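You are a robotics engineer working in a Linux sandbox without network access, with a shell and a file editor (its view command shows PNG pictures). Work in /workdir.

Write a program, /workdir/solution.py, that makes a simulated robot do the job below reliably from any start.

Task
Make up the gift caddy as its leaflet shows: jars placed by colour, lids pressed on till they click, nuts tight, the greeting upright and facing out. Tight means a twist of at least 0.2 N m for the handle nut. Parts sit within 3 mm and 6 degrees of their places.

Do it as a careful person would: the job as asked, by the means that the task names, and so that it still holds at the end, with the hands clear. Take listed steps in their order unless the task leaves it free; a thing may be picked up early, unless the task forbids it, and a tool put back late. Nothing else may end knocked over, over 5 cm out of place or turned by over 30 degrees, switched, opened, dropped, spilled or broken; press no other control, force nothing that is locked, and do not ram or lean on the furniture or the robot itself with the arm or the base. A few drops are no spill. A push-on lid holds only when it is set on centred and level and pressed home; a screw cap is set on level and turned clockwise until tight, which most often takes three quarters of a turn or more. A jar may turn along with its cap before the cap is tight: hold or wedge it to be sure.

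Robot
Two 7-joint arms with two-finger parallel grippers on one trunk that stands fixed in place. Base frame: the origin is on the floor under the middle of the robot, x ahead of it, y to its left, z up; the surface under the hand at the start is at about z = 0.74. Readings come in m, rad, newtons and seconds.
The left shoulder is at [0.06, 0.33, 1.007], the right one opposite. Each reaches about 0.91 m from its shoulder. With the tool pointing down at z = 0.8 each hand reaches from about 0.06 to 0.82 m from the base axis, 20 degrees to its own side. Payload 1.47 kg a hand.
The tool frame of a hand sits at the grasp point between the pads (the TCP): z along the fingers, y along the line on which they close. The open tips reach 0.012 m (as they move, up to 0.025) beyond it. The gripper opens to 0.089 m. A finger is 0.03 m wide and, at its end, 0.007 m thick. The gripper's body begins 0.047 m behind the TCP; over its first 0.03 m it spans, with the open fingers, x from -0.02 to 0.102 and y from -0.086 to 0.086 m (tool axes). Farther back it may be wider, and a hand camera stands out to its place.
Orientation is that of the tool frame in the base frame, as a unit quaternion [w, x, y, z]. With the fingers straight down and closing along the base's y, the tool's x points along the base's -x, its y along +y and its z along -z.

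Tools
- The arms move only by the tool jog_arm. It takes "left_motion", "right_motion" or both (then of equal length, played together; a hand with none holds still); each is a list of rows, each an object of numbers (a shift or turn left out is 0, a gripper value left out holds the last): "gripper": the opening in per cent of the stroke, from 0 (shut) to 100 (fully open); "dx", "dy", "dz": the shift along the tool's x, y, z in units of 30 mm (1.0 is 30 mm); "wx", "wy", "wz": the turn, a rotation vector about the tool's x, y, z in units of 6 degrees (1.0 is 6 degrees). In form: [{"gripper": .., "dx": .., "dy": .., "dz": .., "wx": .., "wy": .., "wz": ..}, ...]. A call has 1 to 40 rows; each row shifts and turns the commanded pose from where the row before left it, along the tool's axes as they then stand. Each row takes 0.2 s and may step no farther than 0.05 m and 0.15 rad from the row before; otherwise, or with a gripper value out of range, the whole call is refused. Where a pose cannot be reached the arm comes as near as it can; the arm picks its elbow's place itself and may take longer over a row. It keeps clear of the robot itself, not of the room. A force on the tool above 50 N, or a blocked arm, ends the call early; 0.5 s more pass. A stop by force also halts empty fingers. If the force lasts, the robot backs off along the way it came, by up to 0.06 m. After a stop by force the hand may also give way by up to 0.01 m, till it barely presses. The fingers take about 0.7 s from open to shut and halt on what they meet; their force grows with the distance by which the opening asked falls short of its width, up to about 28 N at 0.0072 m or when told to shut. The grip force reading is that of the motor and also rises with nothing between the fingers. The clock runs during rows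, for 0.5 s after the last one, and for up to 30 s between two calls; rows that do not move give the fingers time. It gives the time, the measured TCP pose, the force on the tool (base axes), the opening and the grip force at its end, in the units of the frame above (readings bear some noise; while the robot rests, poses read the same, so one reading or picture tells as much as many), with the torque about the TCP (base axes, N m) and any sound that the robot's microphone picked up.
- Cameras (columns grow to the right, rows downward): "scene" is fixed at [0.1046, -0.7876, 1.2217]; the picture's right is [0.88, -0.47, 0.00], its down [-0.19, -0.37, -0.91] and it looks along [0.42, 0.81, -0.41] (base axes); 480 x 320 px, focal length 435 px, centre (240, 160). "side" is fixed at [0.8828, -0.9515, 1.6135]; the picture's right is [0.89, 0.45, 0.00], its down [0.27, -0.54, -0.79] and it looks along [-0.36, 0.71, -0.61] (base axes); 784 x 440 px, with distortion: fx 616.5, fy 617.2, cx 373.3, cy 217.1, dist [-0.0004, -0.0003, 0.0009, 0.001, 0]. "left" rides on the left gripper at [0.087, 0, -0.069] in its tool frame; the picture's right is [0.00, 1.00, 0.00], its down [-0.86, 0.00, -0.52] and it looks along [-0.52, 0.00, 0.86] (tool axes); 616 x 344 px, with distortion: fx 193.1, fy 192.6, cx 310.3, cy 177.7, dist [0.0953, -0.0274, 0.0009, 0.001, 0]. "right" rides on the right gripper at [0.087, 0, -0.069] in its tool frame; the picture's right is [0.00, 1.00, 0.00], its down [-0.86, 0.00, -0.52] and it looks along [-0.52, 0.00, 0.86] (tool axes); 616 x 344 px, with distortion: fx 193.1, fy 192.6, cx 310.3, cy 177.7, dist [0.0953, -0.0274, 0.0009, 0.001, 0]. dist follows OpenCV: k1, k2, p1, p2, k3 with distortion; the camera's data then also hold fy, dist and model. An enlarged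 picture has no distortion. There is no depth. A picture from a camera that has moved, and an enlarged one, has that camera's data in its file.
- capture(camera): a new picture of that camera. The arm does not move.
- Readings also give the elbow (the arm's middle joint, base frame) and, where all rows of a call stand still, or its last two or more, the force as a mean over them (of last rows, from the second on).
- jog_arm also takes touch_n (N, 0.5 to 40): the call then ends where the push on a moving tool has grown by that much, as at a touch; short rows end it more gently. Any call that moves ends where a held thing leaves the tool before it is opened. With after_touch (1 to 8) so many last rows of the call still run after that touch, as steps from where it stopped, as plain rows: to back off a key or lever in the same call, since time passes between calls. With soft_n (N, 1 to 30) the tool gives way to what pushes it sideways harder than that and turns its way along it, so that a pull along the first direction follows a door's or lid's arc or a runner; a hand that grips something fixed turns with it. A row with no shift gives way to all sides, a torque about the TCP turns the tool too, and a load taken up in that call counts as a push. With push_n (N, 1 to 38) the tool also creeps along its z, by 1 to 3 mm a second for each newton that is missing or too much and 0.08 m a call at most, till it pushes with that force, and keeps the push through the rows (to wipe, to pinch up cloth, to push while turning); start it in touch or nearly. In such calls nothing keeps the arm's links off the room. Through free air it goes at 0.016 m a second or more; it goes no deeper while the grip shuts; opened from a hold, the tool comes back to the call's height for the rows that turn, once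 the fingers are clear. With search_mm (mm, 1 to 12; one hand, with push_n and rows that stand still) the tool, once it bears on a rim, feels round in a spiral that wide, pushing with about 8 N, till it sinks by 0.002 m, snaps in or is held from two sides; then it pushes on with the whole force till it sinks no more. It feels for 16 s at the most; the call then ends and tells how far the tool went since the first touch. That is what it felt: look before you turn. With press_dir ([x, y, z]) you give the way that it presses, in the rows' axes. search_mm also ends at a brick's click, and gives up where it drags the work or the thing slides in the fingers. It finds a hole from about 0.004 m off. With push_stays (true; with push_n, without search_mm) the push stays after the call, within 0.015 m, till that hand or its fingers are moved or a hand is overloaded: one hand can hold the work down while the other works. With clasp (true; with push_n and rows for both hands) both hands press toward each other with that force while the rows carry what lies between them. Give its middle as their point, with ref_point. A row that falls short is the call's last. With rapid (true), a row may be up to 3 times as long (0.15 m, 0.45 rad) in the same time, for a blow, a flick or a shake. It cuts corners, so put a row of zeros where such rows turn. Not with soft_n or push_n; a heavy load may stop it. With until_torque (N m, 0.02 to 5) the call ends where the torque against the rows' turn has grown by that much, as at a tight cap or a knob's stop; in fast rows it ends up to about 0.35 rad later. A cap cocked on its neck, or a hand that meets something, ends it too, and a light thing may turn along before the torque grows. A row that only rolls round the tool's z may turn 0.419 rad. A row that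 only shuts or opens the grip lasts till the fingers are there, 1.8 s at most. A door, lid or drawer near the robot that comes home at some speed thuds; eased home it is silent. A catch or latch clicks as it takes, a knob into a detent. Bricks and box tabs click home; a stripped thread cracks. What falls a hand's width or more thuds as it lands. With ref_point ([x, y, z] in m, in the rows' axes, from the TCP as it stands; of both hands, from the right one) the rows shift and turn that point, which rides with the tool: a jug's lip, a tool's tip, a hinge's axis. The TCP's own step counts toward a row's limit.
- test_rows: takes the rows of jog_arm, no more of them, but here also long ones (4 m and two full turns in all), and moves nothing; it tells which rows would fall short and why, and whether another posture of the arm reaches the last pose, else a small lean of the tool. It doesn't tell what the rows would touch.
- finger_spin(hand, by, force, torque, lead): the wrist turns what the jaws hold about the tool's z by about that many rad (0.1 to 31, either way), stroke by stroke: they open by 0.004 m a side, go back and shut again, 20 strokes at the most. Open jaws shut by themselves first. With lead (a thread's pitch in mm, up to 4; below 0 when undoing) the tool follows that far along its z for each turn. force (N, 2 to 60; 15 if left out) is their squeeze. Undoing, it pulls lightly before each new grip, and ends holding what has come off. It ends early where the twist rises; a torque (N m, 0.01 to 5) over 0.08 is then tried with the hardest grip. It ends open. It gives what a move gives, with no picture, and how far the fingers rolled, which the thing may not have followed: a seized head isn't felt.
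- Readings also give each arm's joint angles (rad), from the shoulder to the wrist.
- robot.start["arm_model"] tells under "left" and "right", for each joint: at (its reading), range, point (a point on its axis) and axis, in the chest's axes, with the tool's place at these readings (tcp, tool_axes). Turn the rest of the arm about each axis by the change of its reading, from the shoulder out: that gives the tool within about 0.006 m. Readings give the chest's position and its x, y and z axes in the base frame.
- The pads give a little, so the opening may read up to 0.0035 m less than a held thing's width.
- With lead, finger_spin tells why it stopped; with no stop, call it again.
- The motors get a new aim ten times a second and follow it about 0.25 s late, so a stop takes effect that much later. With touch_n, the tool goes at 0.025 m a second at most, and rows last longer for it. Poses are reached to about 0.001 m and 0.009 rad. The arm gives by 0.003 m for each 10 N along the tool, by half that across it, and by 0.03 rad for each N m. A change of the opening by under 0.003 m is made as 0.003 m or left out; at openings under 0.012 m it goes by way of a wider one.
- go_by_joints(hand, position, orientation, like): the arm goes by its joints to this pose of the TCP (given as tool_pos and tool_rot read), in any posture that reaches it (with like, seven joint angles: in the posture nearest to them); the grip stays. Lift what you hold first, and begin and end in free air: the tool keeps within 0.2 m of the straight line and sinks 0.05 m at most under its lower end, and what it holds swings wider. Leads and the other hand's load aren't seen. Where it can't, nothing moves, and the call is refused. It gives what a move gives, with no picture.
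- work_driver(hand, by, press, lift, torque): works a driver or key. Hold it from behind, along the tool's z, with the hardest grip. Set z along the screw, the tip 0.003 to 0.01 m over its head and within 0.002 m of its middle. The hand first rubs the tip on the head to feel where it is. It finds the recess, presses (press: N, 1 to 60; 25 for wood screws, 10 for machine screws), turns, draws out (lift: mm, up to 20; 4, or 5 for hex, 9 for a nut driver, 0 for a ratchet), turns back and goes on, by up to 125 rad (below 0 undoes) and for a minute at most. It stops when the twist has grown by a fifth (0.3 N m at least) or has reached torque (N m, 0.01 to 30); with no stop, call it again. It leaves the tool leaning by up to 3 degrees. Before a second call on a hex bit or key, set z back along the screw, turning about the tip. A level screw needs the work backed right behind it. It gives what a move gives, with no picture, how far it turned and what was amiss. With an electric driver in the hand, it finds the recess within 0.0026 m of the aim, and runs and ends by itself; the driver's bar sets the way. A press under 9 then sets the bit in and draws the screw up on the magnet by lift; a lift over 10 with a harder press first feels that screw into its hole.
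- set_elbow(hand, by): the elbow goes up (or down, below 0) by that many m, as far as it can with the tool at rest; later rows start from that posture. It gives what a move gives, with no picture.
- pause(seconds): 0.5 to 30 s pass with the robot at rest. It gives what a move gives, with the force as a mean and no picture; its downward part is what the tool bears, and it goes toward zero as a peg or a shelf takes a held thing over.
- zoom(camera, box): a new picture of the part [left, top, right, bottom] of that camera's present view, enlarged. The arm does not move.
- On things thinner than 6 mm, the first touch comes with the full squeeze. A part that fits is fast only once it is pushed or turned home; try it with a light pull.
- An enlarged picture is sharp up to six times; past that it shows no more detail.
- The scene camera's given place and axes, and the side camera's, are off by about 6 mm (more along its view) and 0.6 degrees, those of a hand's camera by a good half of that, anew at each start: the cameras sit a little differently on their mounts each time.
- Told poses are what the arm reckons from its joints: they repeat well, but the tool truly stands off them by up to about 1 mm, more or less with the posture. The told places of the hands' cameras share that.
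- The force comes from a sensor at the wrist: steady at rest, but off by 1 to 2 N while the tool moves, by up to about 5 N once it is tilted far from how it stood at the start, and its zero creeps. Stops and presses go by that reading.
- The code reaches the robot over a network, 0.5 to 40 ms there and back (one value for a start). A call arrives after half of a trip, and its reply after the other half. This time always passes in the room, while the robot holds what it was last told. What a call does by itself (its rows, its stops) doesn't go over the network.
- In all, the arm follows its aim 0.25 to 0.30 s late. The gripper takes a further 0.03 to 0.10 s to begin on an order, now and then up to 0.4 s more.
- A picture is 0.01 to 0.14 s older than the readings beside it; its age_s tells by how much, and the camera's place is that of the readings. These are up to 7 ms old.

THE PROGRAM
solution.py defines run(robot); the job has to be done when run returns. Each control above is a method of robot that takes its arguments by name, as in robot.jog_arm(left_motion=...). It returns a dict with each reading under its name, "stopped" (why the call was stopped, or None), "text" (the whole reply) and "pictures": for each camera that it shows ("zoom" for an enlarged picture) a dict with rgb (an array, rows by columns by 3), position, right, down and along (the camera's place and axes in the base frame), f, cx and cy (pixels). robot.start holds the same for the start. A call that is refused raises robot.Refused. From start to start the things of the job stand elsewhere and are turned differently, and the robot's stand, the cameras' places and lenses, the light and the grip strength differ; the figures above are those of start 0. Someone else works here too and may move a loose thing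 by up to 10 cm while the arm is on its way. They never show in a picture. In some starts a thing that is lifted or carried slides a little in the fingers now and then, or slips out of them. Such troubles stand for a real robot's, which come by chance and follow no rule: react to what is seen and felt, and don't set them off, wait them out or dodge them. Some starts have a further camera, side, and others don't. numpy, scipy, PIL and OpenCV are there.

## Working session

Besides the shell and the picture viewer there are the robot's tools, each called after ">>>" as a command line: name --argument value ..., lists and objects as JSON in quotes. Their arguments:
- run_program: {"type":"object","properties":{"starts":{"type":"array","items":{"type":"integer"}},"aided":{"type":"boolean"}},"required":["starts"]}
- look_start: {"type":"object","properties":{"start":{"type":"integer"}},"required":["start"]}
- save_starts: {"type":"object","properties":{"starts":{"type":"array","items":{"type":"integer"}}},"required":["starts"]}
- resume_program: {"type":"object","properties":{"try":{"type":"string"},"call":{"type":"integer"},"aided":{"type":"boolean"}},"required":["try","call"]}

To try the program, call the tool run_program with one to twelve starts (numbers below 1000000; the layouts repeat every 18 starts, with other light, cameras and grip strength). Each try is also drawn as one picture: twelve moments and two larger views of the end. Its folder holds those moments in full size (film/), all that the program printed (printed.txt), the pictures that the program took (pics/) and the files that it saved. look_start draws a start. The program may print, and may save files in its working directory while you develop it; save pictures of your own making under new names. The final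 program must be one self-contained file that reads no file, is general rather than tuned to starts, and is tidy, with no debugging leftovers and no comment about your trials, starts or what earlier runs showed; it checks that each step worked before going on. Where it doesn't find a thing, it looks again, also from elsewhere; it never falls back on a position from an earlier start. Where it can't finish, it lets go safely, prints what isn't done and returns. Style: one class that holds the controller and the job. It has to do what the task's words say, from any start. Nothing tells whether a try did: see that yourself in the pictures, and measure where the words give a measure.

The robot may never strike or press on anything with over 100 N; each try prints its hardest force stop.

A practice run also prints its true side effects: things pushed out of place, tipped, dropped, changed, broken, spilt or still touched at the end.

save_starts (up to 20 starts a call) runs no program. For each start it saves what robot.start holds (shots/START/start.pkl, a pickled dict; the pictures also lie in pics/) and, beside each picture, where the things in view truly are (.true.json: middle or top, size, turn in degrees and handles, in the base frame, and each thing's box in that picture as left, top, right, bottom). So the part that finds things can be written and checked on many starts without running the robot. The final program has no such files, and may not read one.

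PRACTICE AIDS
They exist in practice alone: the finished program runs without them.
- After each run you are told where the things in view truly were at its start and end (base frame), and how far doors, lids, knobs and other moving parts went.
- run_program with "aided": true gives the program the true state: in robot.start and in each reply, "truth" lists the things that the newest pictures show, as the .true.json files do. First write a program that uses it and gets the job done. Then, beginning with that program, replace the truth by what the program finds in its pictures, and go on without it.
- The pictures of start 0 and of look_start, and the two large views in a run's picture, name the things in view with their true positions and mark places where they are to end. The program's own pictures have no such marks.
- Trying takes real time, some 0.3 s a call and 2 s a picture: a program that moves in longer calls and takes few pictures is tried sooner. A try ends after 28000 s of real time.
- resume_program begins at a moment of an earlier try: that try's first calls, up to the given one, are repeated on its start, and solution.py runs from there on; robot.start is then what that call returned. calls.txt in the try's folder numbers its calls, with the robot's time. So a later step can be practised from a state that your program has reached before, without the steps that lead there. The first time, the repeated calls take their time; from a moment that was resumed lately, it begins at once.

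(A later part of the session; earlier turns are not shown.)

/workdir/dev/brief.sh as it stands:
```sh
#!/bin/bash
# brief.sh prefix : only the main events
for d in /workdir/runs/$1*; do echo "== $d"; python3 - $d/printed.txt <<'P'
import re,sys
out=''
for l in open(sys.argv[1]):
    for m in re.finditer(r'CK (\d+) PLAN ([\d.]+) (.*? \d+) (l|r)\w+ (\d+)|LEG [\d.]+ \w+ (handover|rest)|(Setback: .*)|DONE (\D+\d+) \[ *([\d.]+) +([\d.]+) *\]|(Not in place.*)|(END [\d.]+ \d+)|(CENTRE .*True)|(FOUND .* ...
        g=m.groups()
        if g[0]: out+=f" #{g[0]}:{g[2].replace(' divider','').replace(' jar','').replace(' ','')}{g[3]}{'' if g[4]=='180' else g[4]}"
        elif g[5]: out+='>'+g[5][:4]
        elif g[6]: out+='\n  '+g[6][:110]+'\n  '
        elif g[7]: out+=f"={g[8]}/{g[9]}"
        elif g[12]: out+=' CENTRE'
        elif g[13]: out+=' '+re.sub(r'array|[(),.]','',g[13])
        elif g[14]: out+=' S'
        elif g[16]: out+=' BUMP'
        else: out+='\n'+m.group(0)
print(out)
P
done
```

>>> run_program --starts '[2,4,9,10,13,14,20,22,1,3,17,7]'

```text
start 2: the program ran to its end; ended at 1015 s after 561 calls; force stops 0; side effects: none; picture: runs/034_start2/film.png
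truly, at the start (base frame, m): gift caddy middle [0.52, 0.12, 0.825], turned -90.0 degrees; long divider middle [0.62, -0.14, 0.77], turned -90.0 degrees; short divider middle [0.555, -0.12, 0.77], turned -90.0 degrees; short divider middle [0.49, -0.12, 0.77], turned -90.0 degrees; plain roll jar middle [0.541, 0.352, 0.782], turned -78.0 degrees; plain roll jar middle [0.605, 0.565, 0.765], turned 174.0 degrees; seaweed roll jar middle [0.623, 0.283, 0.782], turned -90.0 degrees; seaweed roll jar middle [0.538, 0.435, 0.782], turned 22.0 degrees; chilli roll jar middle [0.538, 0.283, 0.782], turned -90.0 degrees; chilli roll jar middle [0.623, 0.369, 0.782], turned -90.0 degrees; carrying bar middle [0.34, 0.103, 0.758], turned 80.0 degrees; greeting plaque middle [0.415, -0.08, 0.774], turned -90.0 degrees; handle nut middle [0.359, -0.094, 0.759], turned 5.0 degrees; handle nut middle [0.314, -0.177, 0.75], turned 28.0 degrees; jar lid middle [0.368, 0.369, 0.759], turned -90.0 degrees; jar lid middle [0.454, 0.497, 0.759], turned -126.0 degrees
truly, at the end (base frame, m): gift caddy middle [0.52, 0.12, 0.825], turned -90.0 degrees; long divider middle [0.525, 0.12, 0.778], turned -90.0 degrees; short divider middle [0.525, 0.154, 0.778], turned -180.0 degrees; short divider middle [0.525, 0.087, 0.778], turned -180.0 degrees; plain roll jar middle [0.492, 0.189, 0.79], turned -38.0 degrees; plain roll jar middle [0.559, 0.189, 0.79], turned -178.0 degrees; seaweed roll jar middle [0.491, 0.12, 0.79], turned -128.0 degrees; seaweed roll jar middle [0.559, 0.12, 0.79], turned -29.0 degrees; chilli roll jar middle [0.492, 0.052, 0.79], turned -55.0 degrees; chilli roll jar middle [0.559, 0.052, 0.79], turned -77.0 degrees; carrying bar middle [0.34, 0.103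, 0.758], turned 80.0 degrees; greeting plaque middle [0.415, -0.08, 0.774], turned -90.0 degrees; handle nut middle [0.359, -0.094, 0.759], turned 5.0 degrees; handle nut middle [0.314, -0.177, 0.75], turned 28.0 degrees; jar lid middle [0.368, 0.369, 0.759], turned -90.0 degrees; jar lid middle [0.454, 0.497, 0.759], turned -126.0 degrees

start 4: the program ran to its end; ended at 2455 s after 1277 calls; force stops 0; side effects: none; picture: runs/034_start4/film.png
truly, at the start (base frame, m): gift caddy middle [0.52, 0.02, 0.825], turned -90.0 degrees; long divider middle [0.62, -0.24, 0.77], turned -90.0 degrees; short divider middle [0.555, -0.22, 0.77], turned -90.0 degrees; short divider middle [0.49, -0.22, 0.77], turned -90.0 degrees; plain roll jar middle [0.538, 0.269, 0.782], turned -90.0 degrees; plain roll jar middle [0.623, 0.355, 0.782], turned -90.0 degrees; seaweed roll jar middle [0.623, 0.183, 0.782], turned -90.0 degrees; seaweed roll jar middle [0.553, 0.345, 0.782], turned -173.0 degrees; chilli roll jar middle [0.538, 0.183, 0.782], turned -90.0 degrees; chilli roll jar middle [0.623, 0.269, 0.782], turned -90.0 degrees; carrying bar middle [0.313, -0.034, 0.752], turned -90.0 degrees; greeting plaque middle [0.415, -0.18, 0.774], turned -90.0 degrees; handle nut middle [0.368, -0.255, 0.759], turned 111.0 degrees; handle nut middle [0.345, -0.32, 0.759], turned 125.0 degrees; jar lid middle [0.368, 0.269, 0.759], turned -90.0 degrees; jar lid middle [0.453, 0.355, 0.759], turned -90.0 degrees
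truly, at the end (base frame, m): gift caddy middle [0.52, 0.02, 0.825], turned -90.0 degrees; long divider middle [0.525, 0.019, 0.778], turned -90.0 degrees; short divider middle [0.526, 0.054, 0.778], turned 180.0 degrees; short divider middle [0.524, -0.014, 0.778], turned 180.0 degrees; plain roll jar middle [0.49, 0.088, 0.79], turned 160.0 degrees; plain roll jar middle [0.559, 0.088, 0.79], turned -93.0 degrees; seaweed roll jar middle [0.49, 0.02, 0.79], turned -105.0 degrees; seaweed roll jar middle [0.559, 0.02, 0.79], turned 143.0 degrees; chilli roll jar middle [0.489, -0.048, 0.79], turned -49.0 degrees; chilli roll jar middle [0.559, -0.049, 0.79], turned -60.0 degrees; carrying bar middle [0.525, 0.021, 0.883], turned -90.0 degrees; greeting plaque middle [0.449, 0.021, 0.782], turned -90.0 degrees; handle nut middle [0.525, 0.127, 0.896], turned -176.0 degrees; handle nut middle [0.524, -0.088, 0.896], turned -154.0 degrees; jar lid middle [0.559, 0.02, 0.817], turned -30.0 degrees; jar lid middle [0.489, -0.048, 0.817], turned -146.0 degrees

start 9: the program ran to its end; ended at 1709 s after 886 calls; force stops 0; side effects: none; picture: runs/034_start9/film.png
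truly, at the start (base frame, m): gift caddy middle [0.52, 0.07, 0.825], turned -90.0 degrees; long divider middle [0.62, -0.19, 0.77], turned -90.0 degrees; short divider middle [0.555, -0.17, 0.77], turned -90.0 degrees; short divider middle [0.49, -0.17, 0.77], turned -90.0 degrees; plain roll jar middle [0.538, 0.319, 0.782], turned -90.0 degrees; plain roll jar middle [0.728, 0.43, 0.765], turned 87.0 degrees; seaweed roll jar middle [0.623, 0.233, 0.782], turned -90.0 degrees; seaweed roll jar middle [0.562, 0.407, 0.782], turned 170.0 degrees; chilli roll jar middle [0.538, 0.233, 0.782], turned -90.0 degrees; chilli roll jar middle [0.723, 0.352, 0.765], turned 90.0 degrees; carrying bar middle [0.375, 0.07, 0.758], turned -90.0 degrees; greeting plaque middle [0.415, -0.13, 0.774], turned -90.0 degrees; handle nut middle [0.341, -0.217, 0.759], turned 133.0 degrees; handle nut middle [0.408, -0.32, 0.75], turned 19.0 degrees; jar lid middle [0.357, 0.378, 0.759], turned 101.0 degrees; jar lid middle [0.479, 0.44, 0.759], turned 35.0 degrees
truly, at the end (base frame, m): gift caddy middle [0.521, 0.069, 0.825], turned -90.0 degrees; long divider middle [0.526, 0.069, 0.778], turned -90.0 degrees; short divider middle [0.526, 0.103, 0.778], turned 180.0 degrees; short divider middle [0.526, 0.035, 0.778], turned 180.0 degrees; plain roll jar middle [0.491, 0.137, 0.79], turned -51.0 degrees; plain roll jar middle [0.561, 0.137, 0.79], turned 130.0 degrees; seaweed roll jar middle [0.491, 0.069, 0.79], turned -116.0 degrees; seaweed roll jar middle [0.56, 0.07, 0.79], turned 129.0 degrees; chilli roll jar middle [0.49, 0.002, 0.79], turned -49.0 degrees; chilli roll jar middle [0.559, 0.0, 0.79], turned -20.0 degrees; carrying bar middle [0.525, 0.07, 0.883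], turned -91.0 degrees; greeting plaque middle [0.45, 0.07, 0.782], turned -91.0 degrees; handle nut middle [0.526, 0.177, 0.896], turned -166.0 degrees; handle nut middle [0.525, -0.038, 0.896], turned -178.0 degrees; jar lid middle [0.56, 0.07, 0.817], turned 51.0 degrees; jar lid middle [0.49, 0.002, 0.817], turned -25.0 degrees

start 10: the program ran to its end; ended at 2539 s after 1313 calls; force stops 0; side effects: none; picture: runs/034_start10/film.png
truly, at the start (base frame, m): gift caddy middle [0.57, 0.02, 0.825], turned -90.0 degrees; long divider middle [0.67, -0.24, 0.77], turned -90.0 degrees; short divider middle [0.605, -0.22, 0.77], turned -90.0 degrees; short divider middle [0.54, -0.22, 0.77], turned -90.0 degrees; plain roll jar middle [0.588, 0.269, 0.782], turned -90.0 degrees; plain roll jar middle [0.673, 0.355, 0.782], turned -90.0 degrees; seaweed roll jar middle [0.673, 0.183, 0.782], turned -90.0 degrees; seaweed roll jar middle [0.6, 0.357, 0.782], turned 109.0 degrees; chilli roll jar middle [0.588, 0.183, 0.782], turned -90.0 degrees; chilli roll jar middle [0.662, 0.26, 0.782], turned 119.0 degrees; carrying bar middle [0.43, 0.004, 0.758], turned 108.0 degrees; greeting plaque middle [0.465, -0.18, 0.774], turned -90.0 degrees; handle nut middle [0.403, -0.212, 0.759], turned -36.0 degrees; handle nut middle [0.487, -0.264, 0.759], turned -143.0 degrees; jar lid middle [0.401, 0.257, 0.759], turned -179.0 degrees; jar lid middle [0.514, 0.406, 0.757], turned -172.0 degrees
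truly, at the end (base frame, m): gift caddy middle [0.569, 0.023, 0.825], turned -90.0 degrees; long divider middle [0.573, 0.023, 0.778], turned -90.0 degrees; short divider middle [0.573, 0.057, 0.778], turned 180.0 degrees; short divider middle [0.573, -0.011, 0.778], turned 180.0 degrees; plain roll jar middle [0.54, 0.089, 0.79], turned 176.0 degrees; plain roll jar middle [0.607, 0.09, 0.79], turned -149.0 degrees; seaweed roll jar middle [0.538, 0.023, 0.79], turned -162.0 degrees; seaweed roll jar middle [0.606, 0.022, 0.79], turned 78.0 degrees; chilli roll jar middle [0.539, -0.046, 0.79], turned -50.0 degrees; chilli roll jar middle [0.606, -0.046, 0.79], turned 149.0 degrees; carrying bar middle [0.573, 0.023, 0.883], turned 90.0 degrees; greeting plaque middle [0.465, -0.179, 0.774], turned -91.0 degrees; handle nut middle [0.574, 0.13, 0.896], turned 27.0 degrees; handle nut middle [0.573, -0.085, 0.896], turned -50.0 degrees; jar lid middle [0.606, 0.022, 0.817], turned -128.0 degrees; jar lid middle [0.539, -0.046, 0.817], turned 50.0 degrees

start 13: the program ran to its end; ended at 2617 s after 1363 calls; force stops 0; side effects: none; picture: runs/034_start13/film.png
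truly, at the start (base frame, m): gift caddy middle [0.62, 0.02, 0.825], turned -90.0 degrees; long divider middle [0.72, -0.24, 0.77], turned -90.0 degrees; short divider middle [0.655, -0.22, 0.77], turned -90.0 degrees; short divider middle [0.59, -0.22, 0.77], turned -90.0 degrees; plain roll jar middle [0.638, 0.269, 0.782], turned -90.0 degrees; plain roll jar middle [0.761, 0.465, 0.766], turned -5.0 degrees; seaweed roll jar middle [0.723, 0.183, 0.782], turned -90.0 degrees; seaweed roll jar middle [0.638, 0.355, 0.782], turned -90.0 degrees; chilli roll jar middle [0.638, 0.183, 0.782], turned -90.0 degrees; chilli roll jar middle [0.761, 0.316, 0.782], turned -1.0 degrees; carrying bar middle [0.508, 0.009, 0.758], turned -91.0 degrees; greeting plaque middle [0.515, -0.18, 0.774], turned -90.0 degrees; handle nut middle [0.522, -0.271, 0.759], turned 81.0 degrees; handle nut middle [0.526, -0.332, 0.759], turned -123.0 degrees; jar lid middle [0.468, 0.269, 0.759], turned -90.0 degrees; jar lid middle [0.553, 0.355, 0.759], turned -90.0 degrees
truly, at the end (base frame, m): gift caddy middle [0.621, 0.02, 0.825], turned -90.0 degrees; long divider middle [0.626, 0.02, 0.778], turned -90.0 degrees; short divider middle [0.627, 0.054, 0.778], turned 180.0 degrees; short divider middle [0.625, -0.013, 0.778], turned 179.0 degrees; plain roll jar middle [0.592, 0.088, 0.79], turned -42.0 degrees; plain roll jar middle [0.66, 0.089, 0.79], turned -88.0 degrees; seaweed roll jar middle [0.592, 0.022, 0.79], turned -137.0 degrees; seaweed roll jar middle [0.66, 0.021, 0.79], turned -146.0 degrees; chilli roll jar middle [0.59, -0.048, 0.79], turned -51.0 degrees; chilli roll jar middle [0.659, -0.049, 0.79], turned 15.0 degrees; carrying bar middle [0.625, 0.02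, 0.883], turned -90.0 degrees; greeting plaque middle [0.55, 0.021, 0.782], turned -91.0 degrees; handle nut middle [0.625, -0.087, 0.896], turned 173.0 degrees; handle nut middle [0.626, 0.128, 0.896], turned -142.0 degrees; jar lid middle [0.66, 0.021, 0.817], turned -120.0 degrees; jar lid middle [0.59, -0.048, 0.817], turned -140.0 degrees

start 14: the program ran to its end; ended at 1766 s after 939 calls; force stops 0; side effects: none; picture: runs/034_start14/film.png
truly, at the start (base frame, m): gift caddy middle [0.509, 0.114, 0.825], turned -90.0 degrees; long divider middle [0.61, -0.145, 0.77], turned -90.0 degrees; short divider middle [0.545, -0.125, 0.77], turned -90.0 degrees; short divider middle [0.48, -0.126, 0.77], turned -90.0 degrees; plain roll jar middle [0.525, 0.364, 0.782], turned -90.0 degrees; plain roll jar middle [0.634, 0.458, 0.782], turned 130.0 degrees; seaweed roll jar middle [0.611, 0.278, 0.782], turned -90.0 degrees; seaweed roll jar middle [0.524, 0.45, 0.782], turned -90.0 degrees; chilli roll jar middle [0.526, 0.278, 0.782], turned -90.0 degrees; chilli roll jar middle [0.61, 0.364, 0.782], turned -90.0 degrees; carrying bar middle [0.364, 0.114, 0.758], turned -90.0 degrees; greeting plaque middle [0.405, -0.086, 0.774], turned -90.0 degrees; handle nut middle [0.343, -0.185, 0.759], turned 135.0 degrees; handle nut middle [0.408, -0.24, 0.759], turned -59.0 degrees; jar lid middle [0.355, 0.362, 0.759], turned -90.0 degrees; jar lid middle [0.439, 0.449, 0.759], turned -90.0 degrees
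truly, at the end (base frame, m): gift caddy middle [0.51, 0.114, 0.825], turned -90.0 degrees; long divider middle [0.514, 0.114, 0.778], turned -90.0 degrees; short divider middle [0.515, 0.148, 0.778], turned -180.0 degrees; short divider middle [0.515, 0.081, 0.778], turned -180.0 degrees; plain roll jar middle [0.481, 0.182, 0.79], turned -19.0 degrees; plain roll jar middle [0.549, 0.182, 0.79], turned 74.0 degrees; seaweed roll jar middle [0.481, 0.115, 0.79], turned -129.0 degrees; seaweed roll jar middle [0.549, 0.115, 0.79], turned -145.0 degrees; chilli roll jar middle [0.482, 0.047, 0.79], turned -50.0 degrees; chilli roll jar middle [0.548, 0.046, 0.79], turned -69.0 degrees; carrying bar middle [0.515, 0.115, 0.883], turned -90.0 degrees; greeting plaque middle [0.438, 0.114, 0.782], turned -90.0 degrees; handle nut middle [0.514, 0.007, 0.896], turned -174.0 degrees; handle nut middle [0.514, 0.222, 0.896], turned -80.0 degrees; jar lid middle [0.549, 0.115, 0.817], turned -60.0 degrees; jar lid middle [0.482, 0.047, 0.817], turned -159.0 degrees

start 20: the program ran to its end; ended at 1209 s after 678 calls; force stops 0; side effects: none; picture: runs/034_start20/film.png
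truly, at the start (base frame, m): gift caddy middle [0.52, 0.12, 0.825], turned -90.0 degrees; long divider middle [0.62, -0.14, 0.77], turned -90.0 degrees; short divider middle [0.555, -0.12, 0.77], turned -90.0 degrees; short divider middle [0.49, -0.12, 0.77], turned -90.0 degrees; plain roll jar middle [0.541, 0.352, 0.782], turned -78.0 degrees; plain roll jar middle [0.605, 0.565, 0.765], turned 174.0 degrees; seaweed roll jar middle [0.623, 0.283, 0.782], turned -90.0 degrees; seaweed roll jar middle [0.538, 0.435, 0.782], turned 22.0 degrees; chilli roll jar middle [0.538, 0.283, 0.782], turned -90.0 degrees; chilli roll jar middle [0.623, 0.369, 0.782], turned -90.0 degrees; carrying bar middle [0.34, 0.103, 0.758], turned 80.0 degrees; greeting plaque middle [0.415, -0.08, 0.774], turned -90.0 degrees; handle nut middle [0.359, -0.094, 0.759], turned 5.0 degrees; handle nut middle [0.314, -0.177, 0.75], turned 28.0 degrees; jar lid middle [0.368, 0.369, 0.759], turned -90.0 degrees; jar lid middle [0.454, 0.497, 0.759], turned -126.0 degrees
truly, at the end (base frame, m): gift caddy middle [0.521, 0.121, 0.825], turned -90.0 degrees; long divider middle [0.525, 0.122, 0.778], turned -90.0 degrees; short divider middle [0.525, 0.156, 0.778], turned 180.0 degrees; short divider middle [0.525, 0.088, 0.778], turned 180.0 degrees; plain roll jar middle [0.491, 0.19, 0.79], turned -39.0 degrees; plain roll jar middle [0.56, 0.189, 0.79], turned 21.0 degrees; seaweed roll jar middle [0.491, 0.121, 0.79], turned -127.0 degrees; seaweed roll jar middle [0.56, 0.121, 0.79], turned -62.0 degrees; chilli roll jar middle [0.491, 0.054, 0.79], turned -53.0 degrees; chilli roll jar middle [0.559, 0.053, 0.79], turned -76.0 degrees; carrying bar middle [0.34, 0.103, 0.758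], turned 80.0 degrees; greeting plaque middle [0.415, -0.08, 0.774], turned -90.0 degrees; handle nut middle [0.359, -0.094, 0.759], turned 5.0 degrees; handle nut middle [0.314, -0.177, 0.75], turned 28.0 degrees; jar lid middle [0.368, 0.369, 0.759], turned -90.0 degrees; jar lid middle [0.454, 0.497, 0.759], turned -126.0 degrees

start 22: the program ran to its end; ended at 2509 s after 1298 calls; force stops 0; side effects: none; picture: runs/034_start22/film.png
truly, at the start (base frame, m): gift caddy middle [0.52, 0.02, 0.825], turned -90.0 degrees; long divider middle [0.62, -0.24, 0.77], turned -90.0 degrees; short divider middle [0.555, -0.22, 0.77], turned -90.0 degrees; short divider middle [0.49, -0.22, 0.77], turned -90.0 degrees; plain roll jar middle [0.538, 0.269, 0.782], turned -90.0 degrees; plain roll jar middle [0.623, 0.355, 0.782], turned -90.0 degrees; seaweed roll jar middle [0.623, 0.183, 0.782], turned -90.0 degrees; seaweed roll jar middle [0.553, 0.345, 0.782], turned -173.0 degrees; chilli roll jar middle [0.538, 0.183, 0.782], turned -90.0 degrees; chilli roll jar middle [0.623, 0.269, 0.782], turned -90.0 degrees; carrying bar middle [0.313, -0.034, 0.752], turned -90.0 degrees; greeting plaque middle [0.415, -0.18, 0.774], turned -90.0 degrees; handle nut middle [0.368, -0.255, 0.759], turned 111.0 degrees; handle nut middle [0.345, -0.32, 0.759], turned 125.0 degrees; jar lid middle [0.368, 0.269, 0.759], turned -90.0 degrees; jar lid middle [0.453, 0.355, 0.759], turned -90.0 degrees
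truly, at the end (base frame, m): gift caddy middle [0.521, 0.021, 0.825], turned -90.0 degrees; long divider middle [0.525, 0.021, 0.778], turned -90.0 degrees; short divider middle [0.526, 0.055, 0.778], turned -180.0 degrees; short divider middle [0.526, -0.013, 0.778], turned -180.0 degrees; plain roll jar middle [0.493, 0.088, 0.79], turned -35.0 degrees; plain roll jar middle [0.561, 0.089, 0.79], turned -154.0 degrees; seaweed roll jar middle [0.492, 0.021, 0.79], turned -115.0 degrees; seaweed roll jar middle [0.56, 0.021, 0.79], turned 131.0 degrees; chilli roll jar middle [0.491, -0.048, 0.79], turned 34.0 degrees; chilli roll jar middle [0.559, -0.046, 0.79], turned -61.0 degrees; carrying bar middle [0.525, 0.021, 0.883], turned -90.0 degrees; greeting plaque middle [0.45, 0.021, 0.782], turned -90.0 degrees; handle nut middle [0.526, 0.128, 0.896], turned -173.0 degrees; handle nut middle [0.526, -0.087, 0.896], turned -153.0 degrees; jar lid middle [0.56, 0.021, 0.817], turned -130.0 degrees; jar lid middle [0.491, -0.048, 0.817], turned -141.0 degrees

start 1: the program ran to its end; ended at 2555 s after 1337 calls; force stops 0; side effects: none; picture: runs/034_start1/film.png
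truly, at the start (base frame, m): gift caddy middle [0.67, 0.17, 0.825], turned -90.0 degrees; long divider middle [0.77, -0.09, 0.77], turned -90.0 degrees; short divider middle [0.705, -0.07, 0.77], turned -90.0 degrees; short divider middle [0.64, -0.07, 0.77], turned -90.0 degrees; plain roll jar middle [0.688, 0.419, 0.782], turned -90.0 degrees; plain roll jar middle [0.769, 0.548, 0.782], turned 31.0 degrees; seaweed roll jar middle [0.773, 0.333, 0.782], turned -90.0 degrees; seaweed roll jar middle [0.688, 0.505, 0.782], turned -90.0 degrees; chilli roll jar middle [0.688, 0.333, 0.782], turned -90.0 degrees; chilli roll jar middle [0.773, 0.419, 0.782], turned -90.0 degrees; carrying bar middle [0.525, 0.17, 0.758], turned -90.0 degrees; greeting plaque middle [0.565, -0.03, 0.774], turned -90.0 degrees; handle nut middle [0.57, -0.134, 0.759], turned 165.0 degrees; handle nut middle [0.517, -0.164, 0.759], turned -29.0 degrees; jar lid middle [0.518, 0.419, 0.759], turned -90.0 degrees; jar lid middle [0.59, 0.525, 0.759], turned 158.0 degrees
truly, at the end (base frame, m): gift caddy middle [0.672, 0.17, 0.825], turned -90.0 degrees; long divider middle [0.677, 0.17, 0.778], turned 90.0 degrees; short divider middle [0.677, 0.204, 0.778], turned 179.0 degrees; short divider middle [0.677, 0.136, 0.778], turned 180.0 degrees; plain roll jar middle [0.641, 0.239, 0.79], turned -54.0 degrees; plain roll jar middle [0.711, 0.239, 0.79], turned 138.0 degrees; seaweed roll jar middle [0.642, 0.17, 0.79], turned -157.0 degrees; seaweed roll jar middle [0.71, 0.17, 0.79], turned -145.0 degrees; chilli roll jar middle [0.642, 0.103, 0.79], turned -69.0 degrees; chilli roll jar middle [0.709, 0.102, 0.79], turned 144.0 degrees; carrying bar middle [0.677, 0.17,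 0.883], turned -91.0 degrees; greeting plaque middle [0.601, 0.17, 0.782], turned -91.0 degrees; handle nut middle [0.677, 0.278, 0.896], turned 120.0 degrees; handle nut middle [0.676, 0.063, 0.896], turned -80.0 degrees; jar lid middle [0.71, 0.17, 0.817], turned -61.0 degrees; jar lid middle [0.642, 0.103, 0.817], turned 87.0 degrees

start 3: the program ran to its end; ended at 2150 s after 1156 calls; force stops 0; side effects: none; picture: runs/034_start3/film.png
truly, at the start (base frame, m): gift caddy middle [0.57, 0.12, 0.825], turned -90.0 degrees; long divider middle [0.67, -0.14, 0.77], turned -90.0 degrees; short divider middle [0.605, -0.12, 0.77], turned -90.0 degrees; short divider middle [0.54, -0.12, 0.77], turned -90.0 degrees; plain roll jar middle [0.588, 0.369, 0.782], turned -90.0 degrees; plain roll jar middle [0.684, 0.489, 0.782], turned 13.0 degrees; seaweed roll jar middle [0.673, 0.283, 0.782], turned -90.0 degrees; seaweed roll jar middle [0.588, 0.455, 0.782], turned -90.0 degrees; chilli roll jar middle [0.588, 0.283, 0.782], turned -90.0 degrees; chilli roll jar middle [0.712, 0.405, 0.782], turned 26.0 degrees; carrying bar middle [0.425, 0.12, 0.758], turned -90.0 degrees; greeting plaque middle [0.465, -0.08, 0.774], turned -90.0 degrees; handle nut middle [0.387, -0.118, 0.759], turned 131.0 degrees; handle nut middle [0.392, -0.184, 0.759], turned -124.0 degrees; jar lid middle [0.372, 0.362, 0.758], turned -15.0 degrees; jar lid middle [0.503, 0.455, 0.759], turned -90.0 degrees
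truly, at the end (base frame, m): gift caddy middle [0.571, 0.119, 0.825], turned -90.0 degrees; long divider middle [0.576, 0.119, 0.778], turned -90.0 degrees; short divider middle [0.576, 0.153, 0.778], turned 180.0 degrees; short divider middle [0.576, 0.086, 0.778], turned 180.0 degrees; plain roll jar middle [0.543, 0.187, 0.79], turned -51.0 degrees; plain roll jar middle [0.611, 0.186, 0.79], turned -45.0 degrees; seaweed roll jar middle [0.542, 0.121, 0.79], turned -80.0 degrees; seaweed roll jar middle [0.609, 0.118, 0.79], turned -144.0 degrees; chilli roll jar middle [0.543, 0.051, 0.79], turned -48.0 degrees; chilli roll jar middle [0.609, 0.052, 0.79], turned 42.0 degrees; carrying bar middle [0.576, 0.12, 0.883], turned -90.0 degrees; greeting plaque middle [0.5, 0.119, 0.782], turned -91.0 degrees; handle nut middle [0.575, 0.012, 0.896], turned -169.0 degrees; handle nut middle [0.576, 0.227, 0.896], turned -148.0 degrees; jar lid middle [0.609, 0.052, 0.817], turned 37.0 degrees; jar lid middle [0.609, 0.118, 0.817], turned -70.0 degrees

start 17: the program ran to its end; ended at 2438 s after 1243 calls; force stops 0; side effects: none; picture: runs/034_start17/film.png
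truly, at the start (base frame, m): gift caddy middle [0.648, 0.107, 0.825], turned 1.0 degrees; long divider middle [0.77, -0.14, 0.77], turned -90.0 degrees; short divider middle [0.705, -0.12, 0.77], turned -90.0 degrees; short divider middle [0.64, -0.12, 0.77], turned -90.0 degrees; plain roll jar middle [0.688, 0.369, 0.782], turned -90.0 degrees; plain roll jar middle [0.785, 0.475, 0.782], turned -60.0 degrees; seaweed roll jar middle [0.759, 0.298, 0.782], turned -8.0 degrees; seaweed roll jar middle [0.688, 0.455, 0.782], turned -90.0 degrees; chilli roll jar middle [0.688, 0.283, 0.782], turned -90.0 degrees; chilli roll jar middle [0.804, 0.383, 0.782], turned -104.0 degrees; carrying bar middle [0.47, 0.01, 0.756], turned 95.0 degrees; greeting plaque middle [0.565, -0.08, 0.774], turned -90.0 degrees; handle nut middle [0.506, -0.147, 0.759], turned -72.0 degrees; handle nut middle [0.507, -0.27, 0.75], turned 160.0 degrees; jar lid middle [0.518, 0.369, 0.759], turned -90.0 degrees; jar lid middle [0.575, 0.468, 0.759], turned 175.0 degrees
truly, at the end (base frame, m): gift caddy middle [0.66, 0.106, 0.825], turned 2.0 degrees; long divider middle [0.661, 0.111, 0.778], turned -178.0 degrees; short divider middle [0.694, 0.112, 0.778], turned -88.0 degrees; short divider middle [0.626, 0.109, 0.778], turned -88.0 degrees; plain roll jar middle [0.589, 0.073, 0.79], turned -106.0 degrees; plain roll jar middle [0.589, 0.143, 0.79], turned 158.0 degrees; seaweed roll jar middle [0.661, 0.076, 0.79], turned -25.0 degrees; seaweed roll jar middle [0.658, 0.145, 0.79], turned -129.0 degrees; chilli roll jar middle [0.727, 0.079, 0.79], turned -74.0 degrees; chilli roll jar middle [0.726, 0.146, 0.79], turned -141.0 degrees; carrying bar middle [0.66, 0.11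, 0.883], turned -178.0 degrees; greeting plaque middle [0.594, -0.084, 0.774], turned -88.0 degrees; handle nut middle [0.553, 0.106, 0.896], turned -93.0 degrees; handle nut middle [0.526, -0.212, 0.759], turned 80.0 degrees; jar lid middle [0.658, 0.145, 0.817], turned -128.0 degrees; jar lid middle [0.727, 0.079, 0.817], turned -167.0 degrees

start 7: the program ran to its end; ended at 2274 s after 1190 calls; force stops 0; side effects: none; picture: runs/034_start7/film.png
truly, at the start (base frame, m): gift caddy middle [0.57, 0.02, 0.825], turned -90.0 degrees; long divider middle [0.67, -0.24, 0.77], turned -90.0 degrees; short divider middle [0.605, -0.22, 0.77], turned -90.0 degrees; short divider middle [0.54, -0.22, 0.77], turned -90.0 degrees; plain roll jar middle [0.588, 0.269, 0.782], turned -90.0 degrees; plain roll jar middle [0.695, 0.464, 0.765], turned -177.0 degrees; seaweed roll jar middle [0.673, 0.183, 0.782], turned -90.0 degrees; seaweed roll jar middle [0.604, 0.36, 0.782], turned 24.0 degrees; chilli roll jar middle [0.58, 0.193, 0.782], turned -141.0 degrees; chilli roll jar middle [0.673, 0.269, 0.782], turned -90.0 degrees; carrying bar middle [0.385, 0.0, 0.758], turned -84.0 degrees; greeting plaque middle [0.465, -0.18, 0.774], turned -90.0 degrees; handle nut middle [0.483, -0.271, 0.759], turned -93.0 degrees; handle nut middle [0.379, -0.314, 0.759], turned 175.0 degrees; jar lid middle [0.418, 0.269, 0.759], turned -90.0 degrees; jar lid middle [0.503, 0.355, 0.759], turned -90.0 degrees
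truly, at the end (base frame, m): gift caddy middle [0.571, 0.02, 0.825], turned -90.0 degrees; long divider middle [0.576, 0.021, 0.778], turned -90.0 degrees; short divider middle [0.575, 0.055, 0.778], turned -180.0 degrees; short divider middle [0.576, -0.013, 0.778], turned -180.0 degrees; plain roll jar middle [0.542, 0.088, 0.79], turned -43.0 degrees; plain roll jar middle [0.61, 0.088, 0.79], turned -74.0 degrees; seaweed roll jar middle [0.541, 0.02, 0.79], turned -139.0 degrees; seaweed roll jar middle [0.61, 0.02, 0.79], turned -53.0 degrees; chilli roll jar middle [0.542, -0.048, 0.79], turned -119.0 degrees; chilli roll jar middle [0.609, -0.047, 0.79], turned -66.0 degrees; carrying bar middle [0.575, 0.021, 0.883], turned -90.0 degrees; greeting plaque middle [0.465, -0.181, 0.774], turned -91.0 degrees; handle nut middle [0.575, 0.128, 0.896], turned -13.0 degrees; handle nut middle [0.482, -0.137, 0.759], turned -123.0 degrees; jar lid middle [0.61, 0.02, 0.817], turned -40.0 degrees; jar lid middle [0.542, -0.048, 0.817], turned -140.0 degrees
```

```bash
cd /workdir; dev/brief.sh 034 | cut -c1-1500
```

```text
== /workdir/runs/034_start1
 #66:short1r144=0.5/0.5 #97:short0r155=0.5/0.1 #121:long2r144>hand=0.3/0.1 S #175:orange7l=0.8/1.6 #198:green6l170=1./0.5 #220:yellow4l
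  Setback: the yellow jar is not where it was
   FOUND yellow jar 4 [709 345 782] 0 S #255:yellow4l=0.4/1.2 #277:orange8l170=0.5/0.4 #301:green5l=0.8/1. #323:yellow3l170=0.9/0.1 S S #380:lid9l
  Setback: the lid is not where it was
   #413:lid9l
  Setback: the lid is not where it was
   #443:lid9l
  Setback: the lid is not where it was
   #473:lid9l170=1.5/3.6 #503:lid10l=0.7/1. #533:lid11l=0.3/0.2 #562:lid12l=1.2/2.7 #591:lid13l=1.3/1. #619:lid14l=0.6/1.6 CENTRE CENTRE CENTRE CENTRE=0.7/0.4 #741:nut16r>rest S #777:nut16l BUMP=1./0.1 #861:nut17r>rest S #895:nut17l BUMP=0.2/0.2 S #1000:plaque18r168 S
  Setback: the plaque cannot be taken
  
  Setback: the plaque cannot be taken
  
  Setback: the plaque cannot be taken
  
  Setback: the plaque cannot be taken
  
  Setback: the plaque cannot be taken
  
  Setback: the plaque cannot be taken
  
  Setback: the plaque cannot be taken
  
  Setback: the plaque cannot be taken
  
  Setback: the plaque cannot be taken
  
  Setback: the plaque cannot be taken
  
  Setback: the plaque cannot be taken
  
  Setback: the plaque cannot be taken
  
  Setback: the plaque cannot be taken
  
  Setback: the plaque cannot be taken
  
  Setback: the plaque cannot be taken
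  
  Setback: the plaque cannot be taken
  
  Setback: the plaque cannot be taken
  
Not in place: 1 x plaque
END 2554.7 2327
== /workdir/runs/034_start10
 #69:short0r=1.3/0.8 #99:short1r=1.2/1.1 #121:long2r167
  Setback: the long divider slipped out
   FOUND long divider 2 [ 670 -239  770] 0 S #161:long2r BUMP BUMP BUMP=0.5/0.4 #227:orange8l=0.6/0.5 #260:green5l=1.4/1.5 #283:yellow3l=1.4/0.6 #306:orange7l=0.4/1.5 #333:green6l=0.4/0.8 #354:yellow4l170=1.1/0.4 S #395:lid10l
  Setback: the lid is not where it was
   FOUND lid 10 [470 170 759] 0 S #432:lid10l
  Setback: the lid is not where it was
   #460:lid10r=1.2/2.1 #494:lid13l=1.2/0.8 #532:lid9l=1.2/0.3 #560:lid11l=1.2/1.9 #589:lid14l BUMP=0.5/0.7 #619:lid12l
  Setback: the lid slipped out
   FOUND lid 12 [424 247 759] 0 S #664:lid12l=1./1.8 CENTRE CENTRE CENTRE=0.8/0.3 #795:nut17r BUMP=0.5/0. #889:nut16r BUMP=0.3/0.4 S #992:plaque18r>rest #1016:plaque18r>rest
  Setback: the plaque cannot be taken
  
  Setback: the plaque cannot be taken
  
  Setback: the plaque cannot be taken
  
  Setback: the plaque cannot be taken
  
  Setback: the plaque cannot be taken
  
  Setback: the plaque cannot be taken
  
  Setback: the plaque cannot be taken
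  
  Setback: the plaque cannot be taken
  
  Setback: the plaque cannot be taken
  
  Setback: the plaque cannot be taken
  
  Setback: the plaque cannot be taken
  
  Setback: the plaque cannot be taken
  
  Setback: the plaque cannot be taken
  
  Setback: the plaque cannot be taken
  
  Setback: the plaque cannot be taken
  
  Setback: the plaque cannot be taken
  
  Setback: the plaque cannot be taken
  
Not in place: 1 x plaque
END 2539.3 2439
== /workdir/runs/034_start13
 #73:short1r=0.7/0.2 #99:short0r=0.9/0.9 #121:long2r167 BUMP=0.9/1. S S #182:orange8l=1./1.1 #205:green6l=0.6/1.3 #226:yellow3l #247:yellow3r=1.1/1.1 #272:orange7l=0.3/0.9 #303:green5l=0.7/1.2 #324:yellow4l90>rest S #356:yellow4l135>rest>rest S #393:yellow4l170=0.7/0.7 S #440:lid9l=0.9/0.6 #472:lid13l=0.7/1.6 #505:lid10l=1.6/0.9 #533:lid11l=0.4/0.5 #562:lid12l=1.5/0.4 #592:lid14l170=0.7/0.9 CENTRE CENTRE CENTRE CENTRE=1.5/0.6 #733:nut16r BUMP=0.4/0.2 #823:nut17r>rest S #850:nut17l BUMP=0.9/0.3 S #962:plaque18r168 S
  Setback: the plaque cannot be taken
  
  Setback: the plaque cannot be taken
  
  Setback: the plaque cannot be taken
  
  Setback: the plaque cannot be taken
  
  Setback: the plaque cannot be taken
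  
  Setback: the plaque cannot be taken
  
  Setback: the plaque cannot be taken
  
  Setback: the plaque cannot be taken
  
  Setback: the plaque cannot be taken
  
  Setback: the plaque cannot be taken
  
  Setback: the plaque cannot be taken
  
  Setback: the plaque cannot be taken
  
  Setback: the plaque cannot be taken
  
  Setback: the plaque cannot be taken
  
  Setback: the plaque cannot be taken
  
  Setback: the plaque cannot be taken
  
  Setback: the plaque cannot be taken
  
  Setback: the plaque cannot be taken
  
  Setback: the plaque cannot be taken
  
  Setback: the plaque cannot be taken
  
  Setback: the plaque cannot be taken
  
Not in place: 1 x plaque
END 2616.8 2407
== /workdir/runs/034_start14
 #98:short1r=0.6/0.3 #126:short0r=1./0.4 #149:long2r167=0.7/0.9 S #199:orange7l=0.8/1. #220:green6l=0.7/1. #242:yellow3l
  Setback: the yellow jar slipped out
   FOUND yellow jar 3 [473 178 792] 0 S #291:yellow3r=0.5/0.6 #316:orange8l=0.1/0.9 #349:green5l=0.1/1.3 #370:yellow4l170=0.3/1.2 S #412:lid9l=1.2/2. #445:lid12l=1.2/0.4 #473:lid10l=1./0.5 #500:lid13l=0.8/3. #529:lid14l=1./0.4 #562:lid11l=0.8/1.8=0.4/0.5 #632:nut16r BUMP=0.4/0.8 #721:nut17r>rest
  Setback: the nut slipped out
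   FOUND nut 17 [367 -32 759] 0 S #767:nut17l BUMP=0.6/0. S #881:plaque18r S=0.9/1.9
Not in place: nothing
END 1766.2 1843
== /workdir/runs/034_start17
 #66:short0r=2./0.7 #90:short1r155=0.6/0.7 #111:long2r155>rest #129:long2r167=0.3/0.7 S S #180:orange7l=0.8/0.7 #206:green6l=0.7/0.7 #227:yellow3l
  Setback: the yellow jar is not where it was
   FOUND yellow jar 3 [662 302 782] 0 S #261:yellow3l170=0.1/1.5 #287:orange8l170=0.9/0.5 #313:green5l=0.5/0.7 #334:yellow4l170=1.7/0.3 S S #385:lid12l=0.4/0. #419:lid9l=1./0.9 #447:lid10l=0.7/1.1 #476:lid11l=0.6/0.6 #504:lid14l=1.5/2. #539:lid13l=1.1/0.4 S CENTRE BUMP BUMP BUMP BUMP BUMP BUMP BUMP BUMP
  Setback: the bar does not go in
  =0.3/0.4 S
  Setback: the nut is not where it was
   FOUND nut 17 [ 511 -277  748] 32 FOUND nut 16 [ 520 -149  759] 0 S S #780:nut16r
  Setback: the nut slipped out
   FOUND nut 16 [526 -82 759] 0 FOUND plaque 18 [594 -83 772] 7 S #818:nut16r BUMP=0.5/0. #904:nut17r170>rest S #930:nut17r>rest S
  Setback: the nut cannot be taken
  
  Setback: the nut cannot be taken
  
  Setback: the nut cannot be taken
  
  Setback: the nut cannot be taken
  
  Setback: the nut cannot be taken
  
  Setback: the nut cannot be taken
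  
  Setback: the nut cannot be taken
  
  Setback: the nut cannot be taken
  
  Setback: the nut cannot be taken
  
  Setback: the nut cannot be taken
  
  Setback: the nut cannot be taken
  
  Setback: the nut cannot be taken
  
  Setback: the nut cannot be taken
  
  Setback: the nut cannot be taken
  
  Setback: the nut cannot be taken
  
  Setback: the nut cannot be taken
  
  Setback: the nut cannot be taken
  
Not in place: 1 x nut, 1 x plaque
END 2438.0 2396
== /workdir/runs/034_start2
 #73:short1r=0.7/0.3 #98:short0r=0.7/0.5 #124:long2r167=0.9/0.9 S #169:orange7l=1.2/0.2 #190:green5l=0.7/1.3 #211:yellow3l=0.5/0.8 #232:orange8l=0.4/0.8 #253:green6l=0.1/0.7 #275:yellow4l135>rest S #303:yellow4l170=0.7/0.1 S S
  Setback: the lid is not where it was
   FOUND lid 14 False S
  Setback: the lid is not where it was
   FOUND lid 14 False S
  Setback: the lid is not where it was
   FOUND lid 14 False S
  Setback: the lid is not where it was
   FOUND lid 14 False S
  Setback: the lid is not where it was
   FOUND lid 14 False S
  Setback: the lid is not where it was
  
Not in place: 6 x lid, 1 x bar, 2 x nut, 1 x plaque
END 1015.2 865
== /workdir/runs/034_start20
 #70:short1r BUMP BUMP=0.4/0.5 #109:short0r=0.4/0.6 #131:long2r167 BUMP BUMP BUMP=1.1/1.1 S #206:orange7l=0.2/0.1 #227:green5l=0.8/0.8 #248:yellow3l=0.7/0. #269:orange8l=0.6/0.6 #290:green6l
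  Setback: the green jar slipped out
   FOUND green jar 6 [618 279 782] 0 S #328:green6l
  Setback: the green jar is not where it was
   FOUND green jar 6 [621 352 782] 0 S #362:green6l170=0.8/0.6 #384:yellow4l32>hand=0.4/0.7 S S
  Setback: the lid is not where it was
   FOUND lid 14 False S
  Setback: the lid is not where it was
   FOUND lid 14 False S
  Setback: the lid is not where it was
   FOUND lid 14 False S
  Setback: the lid is not where it was
   FOUND lid 14 False S
  Setback: the lid is not where it was
   FOUND lid 14 False S
Not in place: 6 x lid, 1 x bar, 2 x nut, 1 x plaque
END 1208.9 1016
== /workdir/runs/034_start22
 #72:short1r=0.6/0.4 #98:short0r=0.8/0.5 #121:long2r167=0.6/1.5 #149:orange7l
  Setback: the orange jar slipped out
   FOUND orange jar 7 [487 -46 791] 0 S #209:orange7r=0.4/1.6 #233:green5l=1./1.5 #262:yellow3l #283:yellow3r S
  Setback: the yellow jar is not where it was
   FOUND yellow jar 3 [494  92 793] 0 S #347:yellow3r170=0.4/0.1 #374:orange8l=0.4/1.3 #400:green6l=1.1/0.6 #422:yellow4l170=0.8/1.9 S #466:lid11l=1.3/1.5 #492:lid9l=1.5/0.8 #520:lid12l=0.4/0.9 #547:lid14l=0.5/0.4 #575:lid13l=1.4/0.5 #608:lid10l=1.1/2.1 S=1./0.3 S #703:nut17r
  Setback: the nut slipped out
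   FOUND nut 17 [ 367 -256  759] 0 S #742:nut17r BUMP=1./0.1 #834:nut16r BUMP=0.3/0.2 S #940:plaque18r168 BUMP BUMP BUMP S
  Setback: the plaque cannot be taken
  
  Setback: the plaque cannot be taken
  
  Setback: the plaque cannot be taken
  
  Setback: the plaque cannot be taken
  
  Setback: the plaque cannot be taken
  
  Setback: the plaque cannot be taken
  
  Setback: the plaque cannot be taken
  
  Setback: the plaque cannot be taken
  
  Setback: the plaque cannot be taken
  
  Setback: the plaque cannot be taken
  
  Setback: the plaque cannot be taken
  
  Setback: the plaque cannot be taken
  
  Setback: the plaque cannot be taken
  
  Setback: the plaque cannot be taken
  
  Setback: the plaque cannot be taken
  
  Setback: the plaque cannot be taken
  
  Setback: the plaque cannot be taken
  
  Setback: the plaque cannot be taken
  
Not in place: 1 x plaque
END 2508.6 2360
== /workdir/runs/034_start3
 #71:short1r=1.7/0.5 #96:short0r=0.6/0.4 #118:long2r167=0.8/0.6 S S #171:orange7l=0.8/1. #194:green6l
  Setback: the green jar is not where it was
   FOUND green jar 6 [590 266 782] 0 S #230:green6l170=0.2/0.5 #251:yellow4l=0.5/0.6 #272:orange8l=0.6/0.9 #298:green5l=0.5/0.9 #320:yellow3l170=0.3/1. S S #370:lid9l=1.2/2. #396:lid10l=1.6/0. #424:lid11l
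  Setback: the lid is not where it was
   #452:lid11l
  Setback: the lid is not where it was
   #482:lid11l=1.2/0. #508:lid12l=2./2.6 #536:lid13l
  Setback: the lid is not where it was
   #567:lid13l
  Setback: the lid is not where it was
   #598:lid13l
  Setback: the lid is not where it was
   #629:lid13l170=1./0.1 #660:lid14l160>rest S #687:lid14l=1.8/2.2 CENTRE CENTRE BUMP BUMP BUMP BUMP BUMP BUMP BUMP=2.8/0.9 S S #865:nut17r BUMP=0./0.1 #946:nut16r>rest S #979:nut16l BUMP=1.1/0.3 S #1098:plaque18r168 S=1.5/2.3
Not in place: nothing
END 2150.1 2069
== /workdir/runs/034_start4
 #70:short1r=0.7/0.4 #94:short0r=0.5/0.2 #122:long2r167=0.6/1.4 #155:orange7l=0.5/0.2 #185:green5l=0.6/1.3 #206:yellow3l=1.1/2.1 #230:orange8l=0.7/1.2 #251:green6l
  Setback: the green jar is not where it was
   FOUND green jar 6 [551 262 782] 0 S #284:green6l170=1.1/0.9 #307:yellow4l170
  Setback: the yellow jar slipped out
   FOUND yellow jar 4 [623 288 778] 90 S #344:yellow4l148>rest S #375:yellow4l170=0.4/1.4 S #419:lid14l=1.7/2.7 #447:lid9l=2.2/0.3 #476:lid12l=1.5/0.6 #504:lid13l=1.5/2.4 #533:lid10l=1.4/0.7 #566:lid11l=1./2.1 S CENTRE CENTRE CENTRE CENTRE BUMP BUMP BUMP=1.1/0.5 S #753:nut17r
  Setback: the nut slipped out
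   FOUND nut 17 [ 371 -210  759] 0 S #791:nut17r BUMP=0.9/0.2 #878:nut16r BUMP=0.6/0.1 S #991:plaque18r S
  Setback: the plaque cannot be taken
  
  Setback: the plaque cannot be taken
  
  Setback: the plaque cannot be taken
  
  Setback: the plaque cannot be taken
  
  Setback: the plaque cannot be taken
  
  Setback: the plaque cannot be taken
  
  Setback: the plaque cannot be taken
  
  Setback: the plaque cannot be taken
  
  Setback: the plaque cannot be taken
  
  Setback: the plaque cannot be taken
  
  Setback: the plaque cannot be taken
  
  Setback: the plaque cannot be taken
  
  Setback: the plaque cannot be taken
  
  Setback: the plaque cannot be taken
  =0.7/2.4
Not in place: nothing
END 2454.6 2299
== /workdir/runs/034_start7
 #71:short1r=0.8/0.2 #97:short0r=0.7/0.3 #119:long2r167 BUMP BUMP BUMP=1.1/0.4 S #194:orange7l=1.1/1.6 #215:green6l=0.8/1.3 #242:yellow3l=1.1/1.5 #263:orange8l=0.9/1. #289:green5l
  Setback: the green jar slipped out
   FOUND green jar 5 [632 225 782] 0 S #327:green5l=0.4/1. #349:yellow4l135>rest S #381:yellow4l170=0.9/2. S #424:lid9l=1.3/2.5 #451:lid11l=0.5/1.3 #478:lid10l=0.6/0.7 #505:lid12l=0.9/2.2 #533:lid14l=0.6/0.7 #561:lid13l=0.7/1.2 S CENTRE=1.1/0.5 S #673:nut17r BUMP=0.9/0.1 #765:nut16r
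  Setback: the nut slipped out
   FOUND nut 16 [ 529 -236  759] 0 S #801:nut16r
  Setback: the nut slipped out
   FOUND nut 16 [ 490 -146  759] 180 S #842:nut16r35
  Setback: the fingers missed the nut
   #869:nut16r35
  Setback: the fingers missed the nut
   #892:nut16r35
  Setback: the fingers missed the nut
   #916:nut16r35
  Setback: the fingers missed the nut
   #940:nut16r35
  Setback: the fingers missed the nut
   #964:nut16r35
  Setback: the nut is not where it was
   #982:nut16r35
  Setback: the nut is not where it was
   #1000:nut16r35
  Setback: the nut is not where it was
   #1018:nut16r35
  Setback: the nut is not where it was
   #1036:nut16r35
  Setback: the nut is not where it was
   #1054:nut16r35
  Setback: the nut is not where it was
   #1072:nut16r35
  Setback: the nut is not where it was
   #1091:nut16r35
  Setback: the nut is not where it was
   #1109:nut16r35
  Setback: the nut is not where it was
   #1128:nut16r35
  Setback: the nut is not where it was
   #1146:nut16r35
  Setback: the nut is not where it was
   #1165:nut16r35
  Setback: the nut is not where it was
   #1183:nut16r35
  Setback: the nut is not where it was
  
Not in place: 1 x nut, 1 x plaque
END 2274.5 2119
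== /workdir/runs/034_start9
 #68:short1r=0.8/0.2 #93:short0r=0.8/0.5 #114:long2r167=0.5/0.8 S S #167:orange7l=0.3/0.3 #190:green5l=0.4/1.4 #211:yellow3l=0.6/0.7 #237:green6l=0.9/1.3 #259:orange8l75>hand=0.4/1.4 #299:yellow4l75>hand=0.2/0.6 S S #380:lid10l=1.7/1.9 #412:lid13l=1./0.4 #445:lid9l=0.6/0.6 #472:lid11l=0.7/0.3 #499:lid12l=0.7/0.7 #528:lid14l=0.8/1.3=0.7/0.5 S S #623:nut16r BUMP=0.5/0.1 #708:nut17r BUMP=0.5/1. S #824:plaque18r168 S=1.9/1.2
Not in place: nothing
END 1709.2 1846
```

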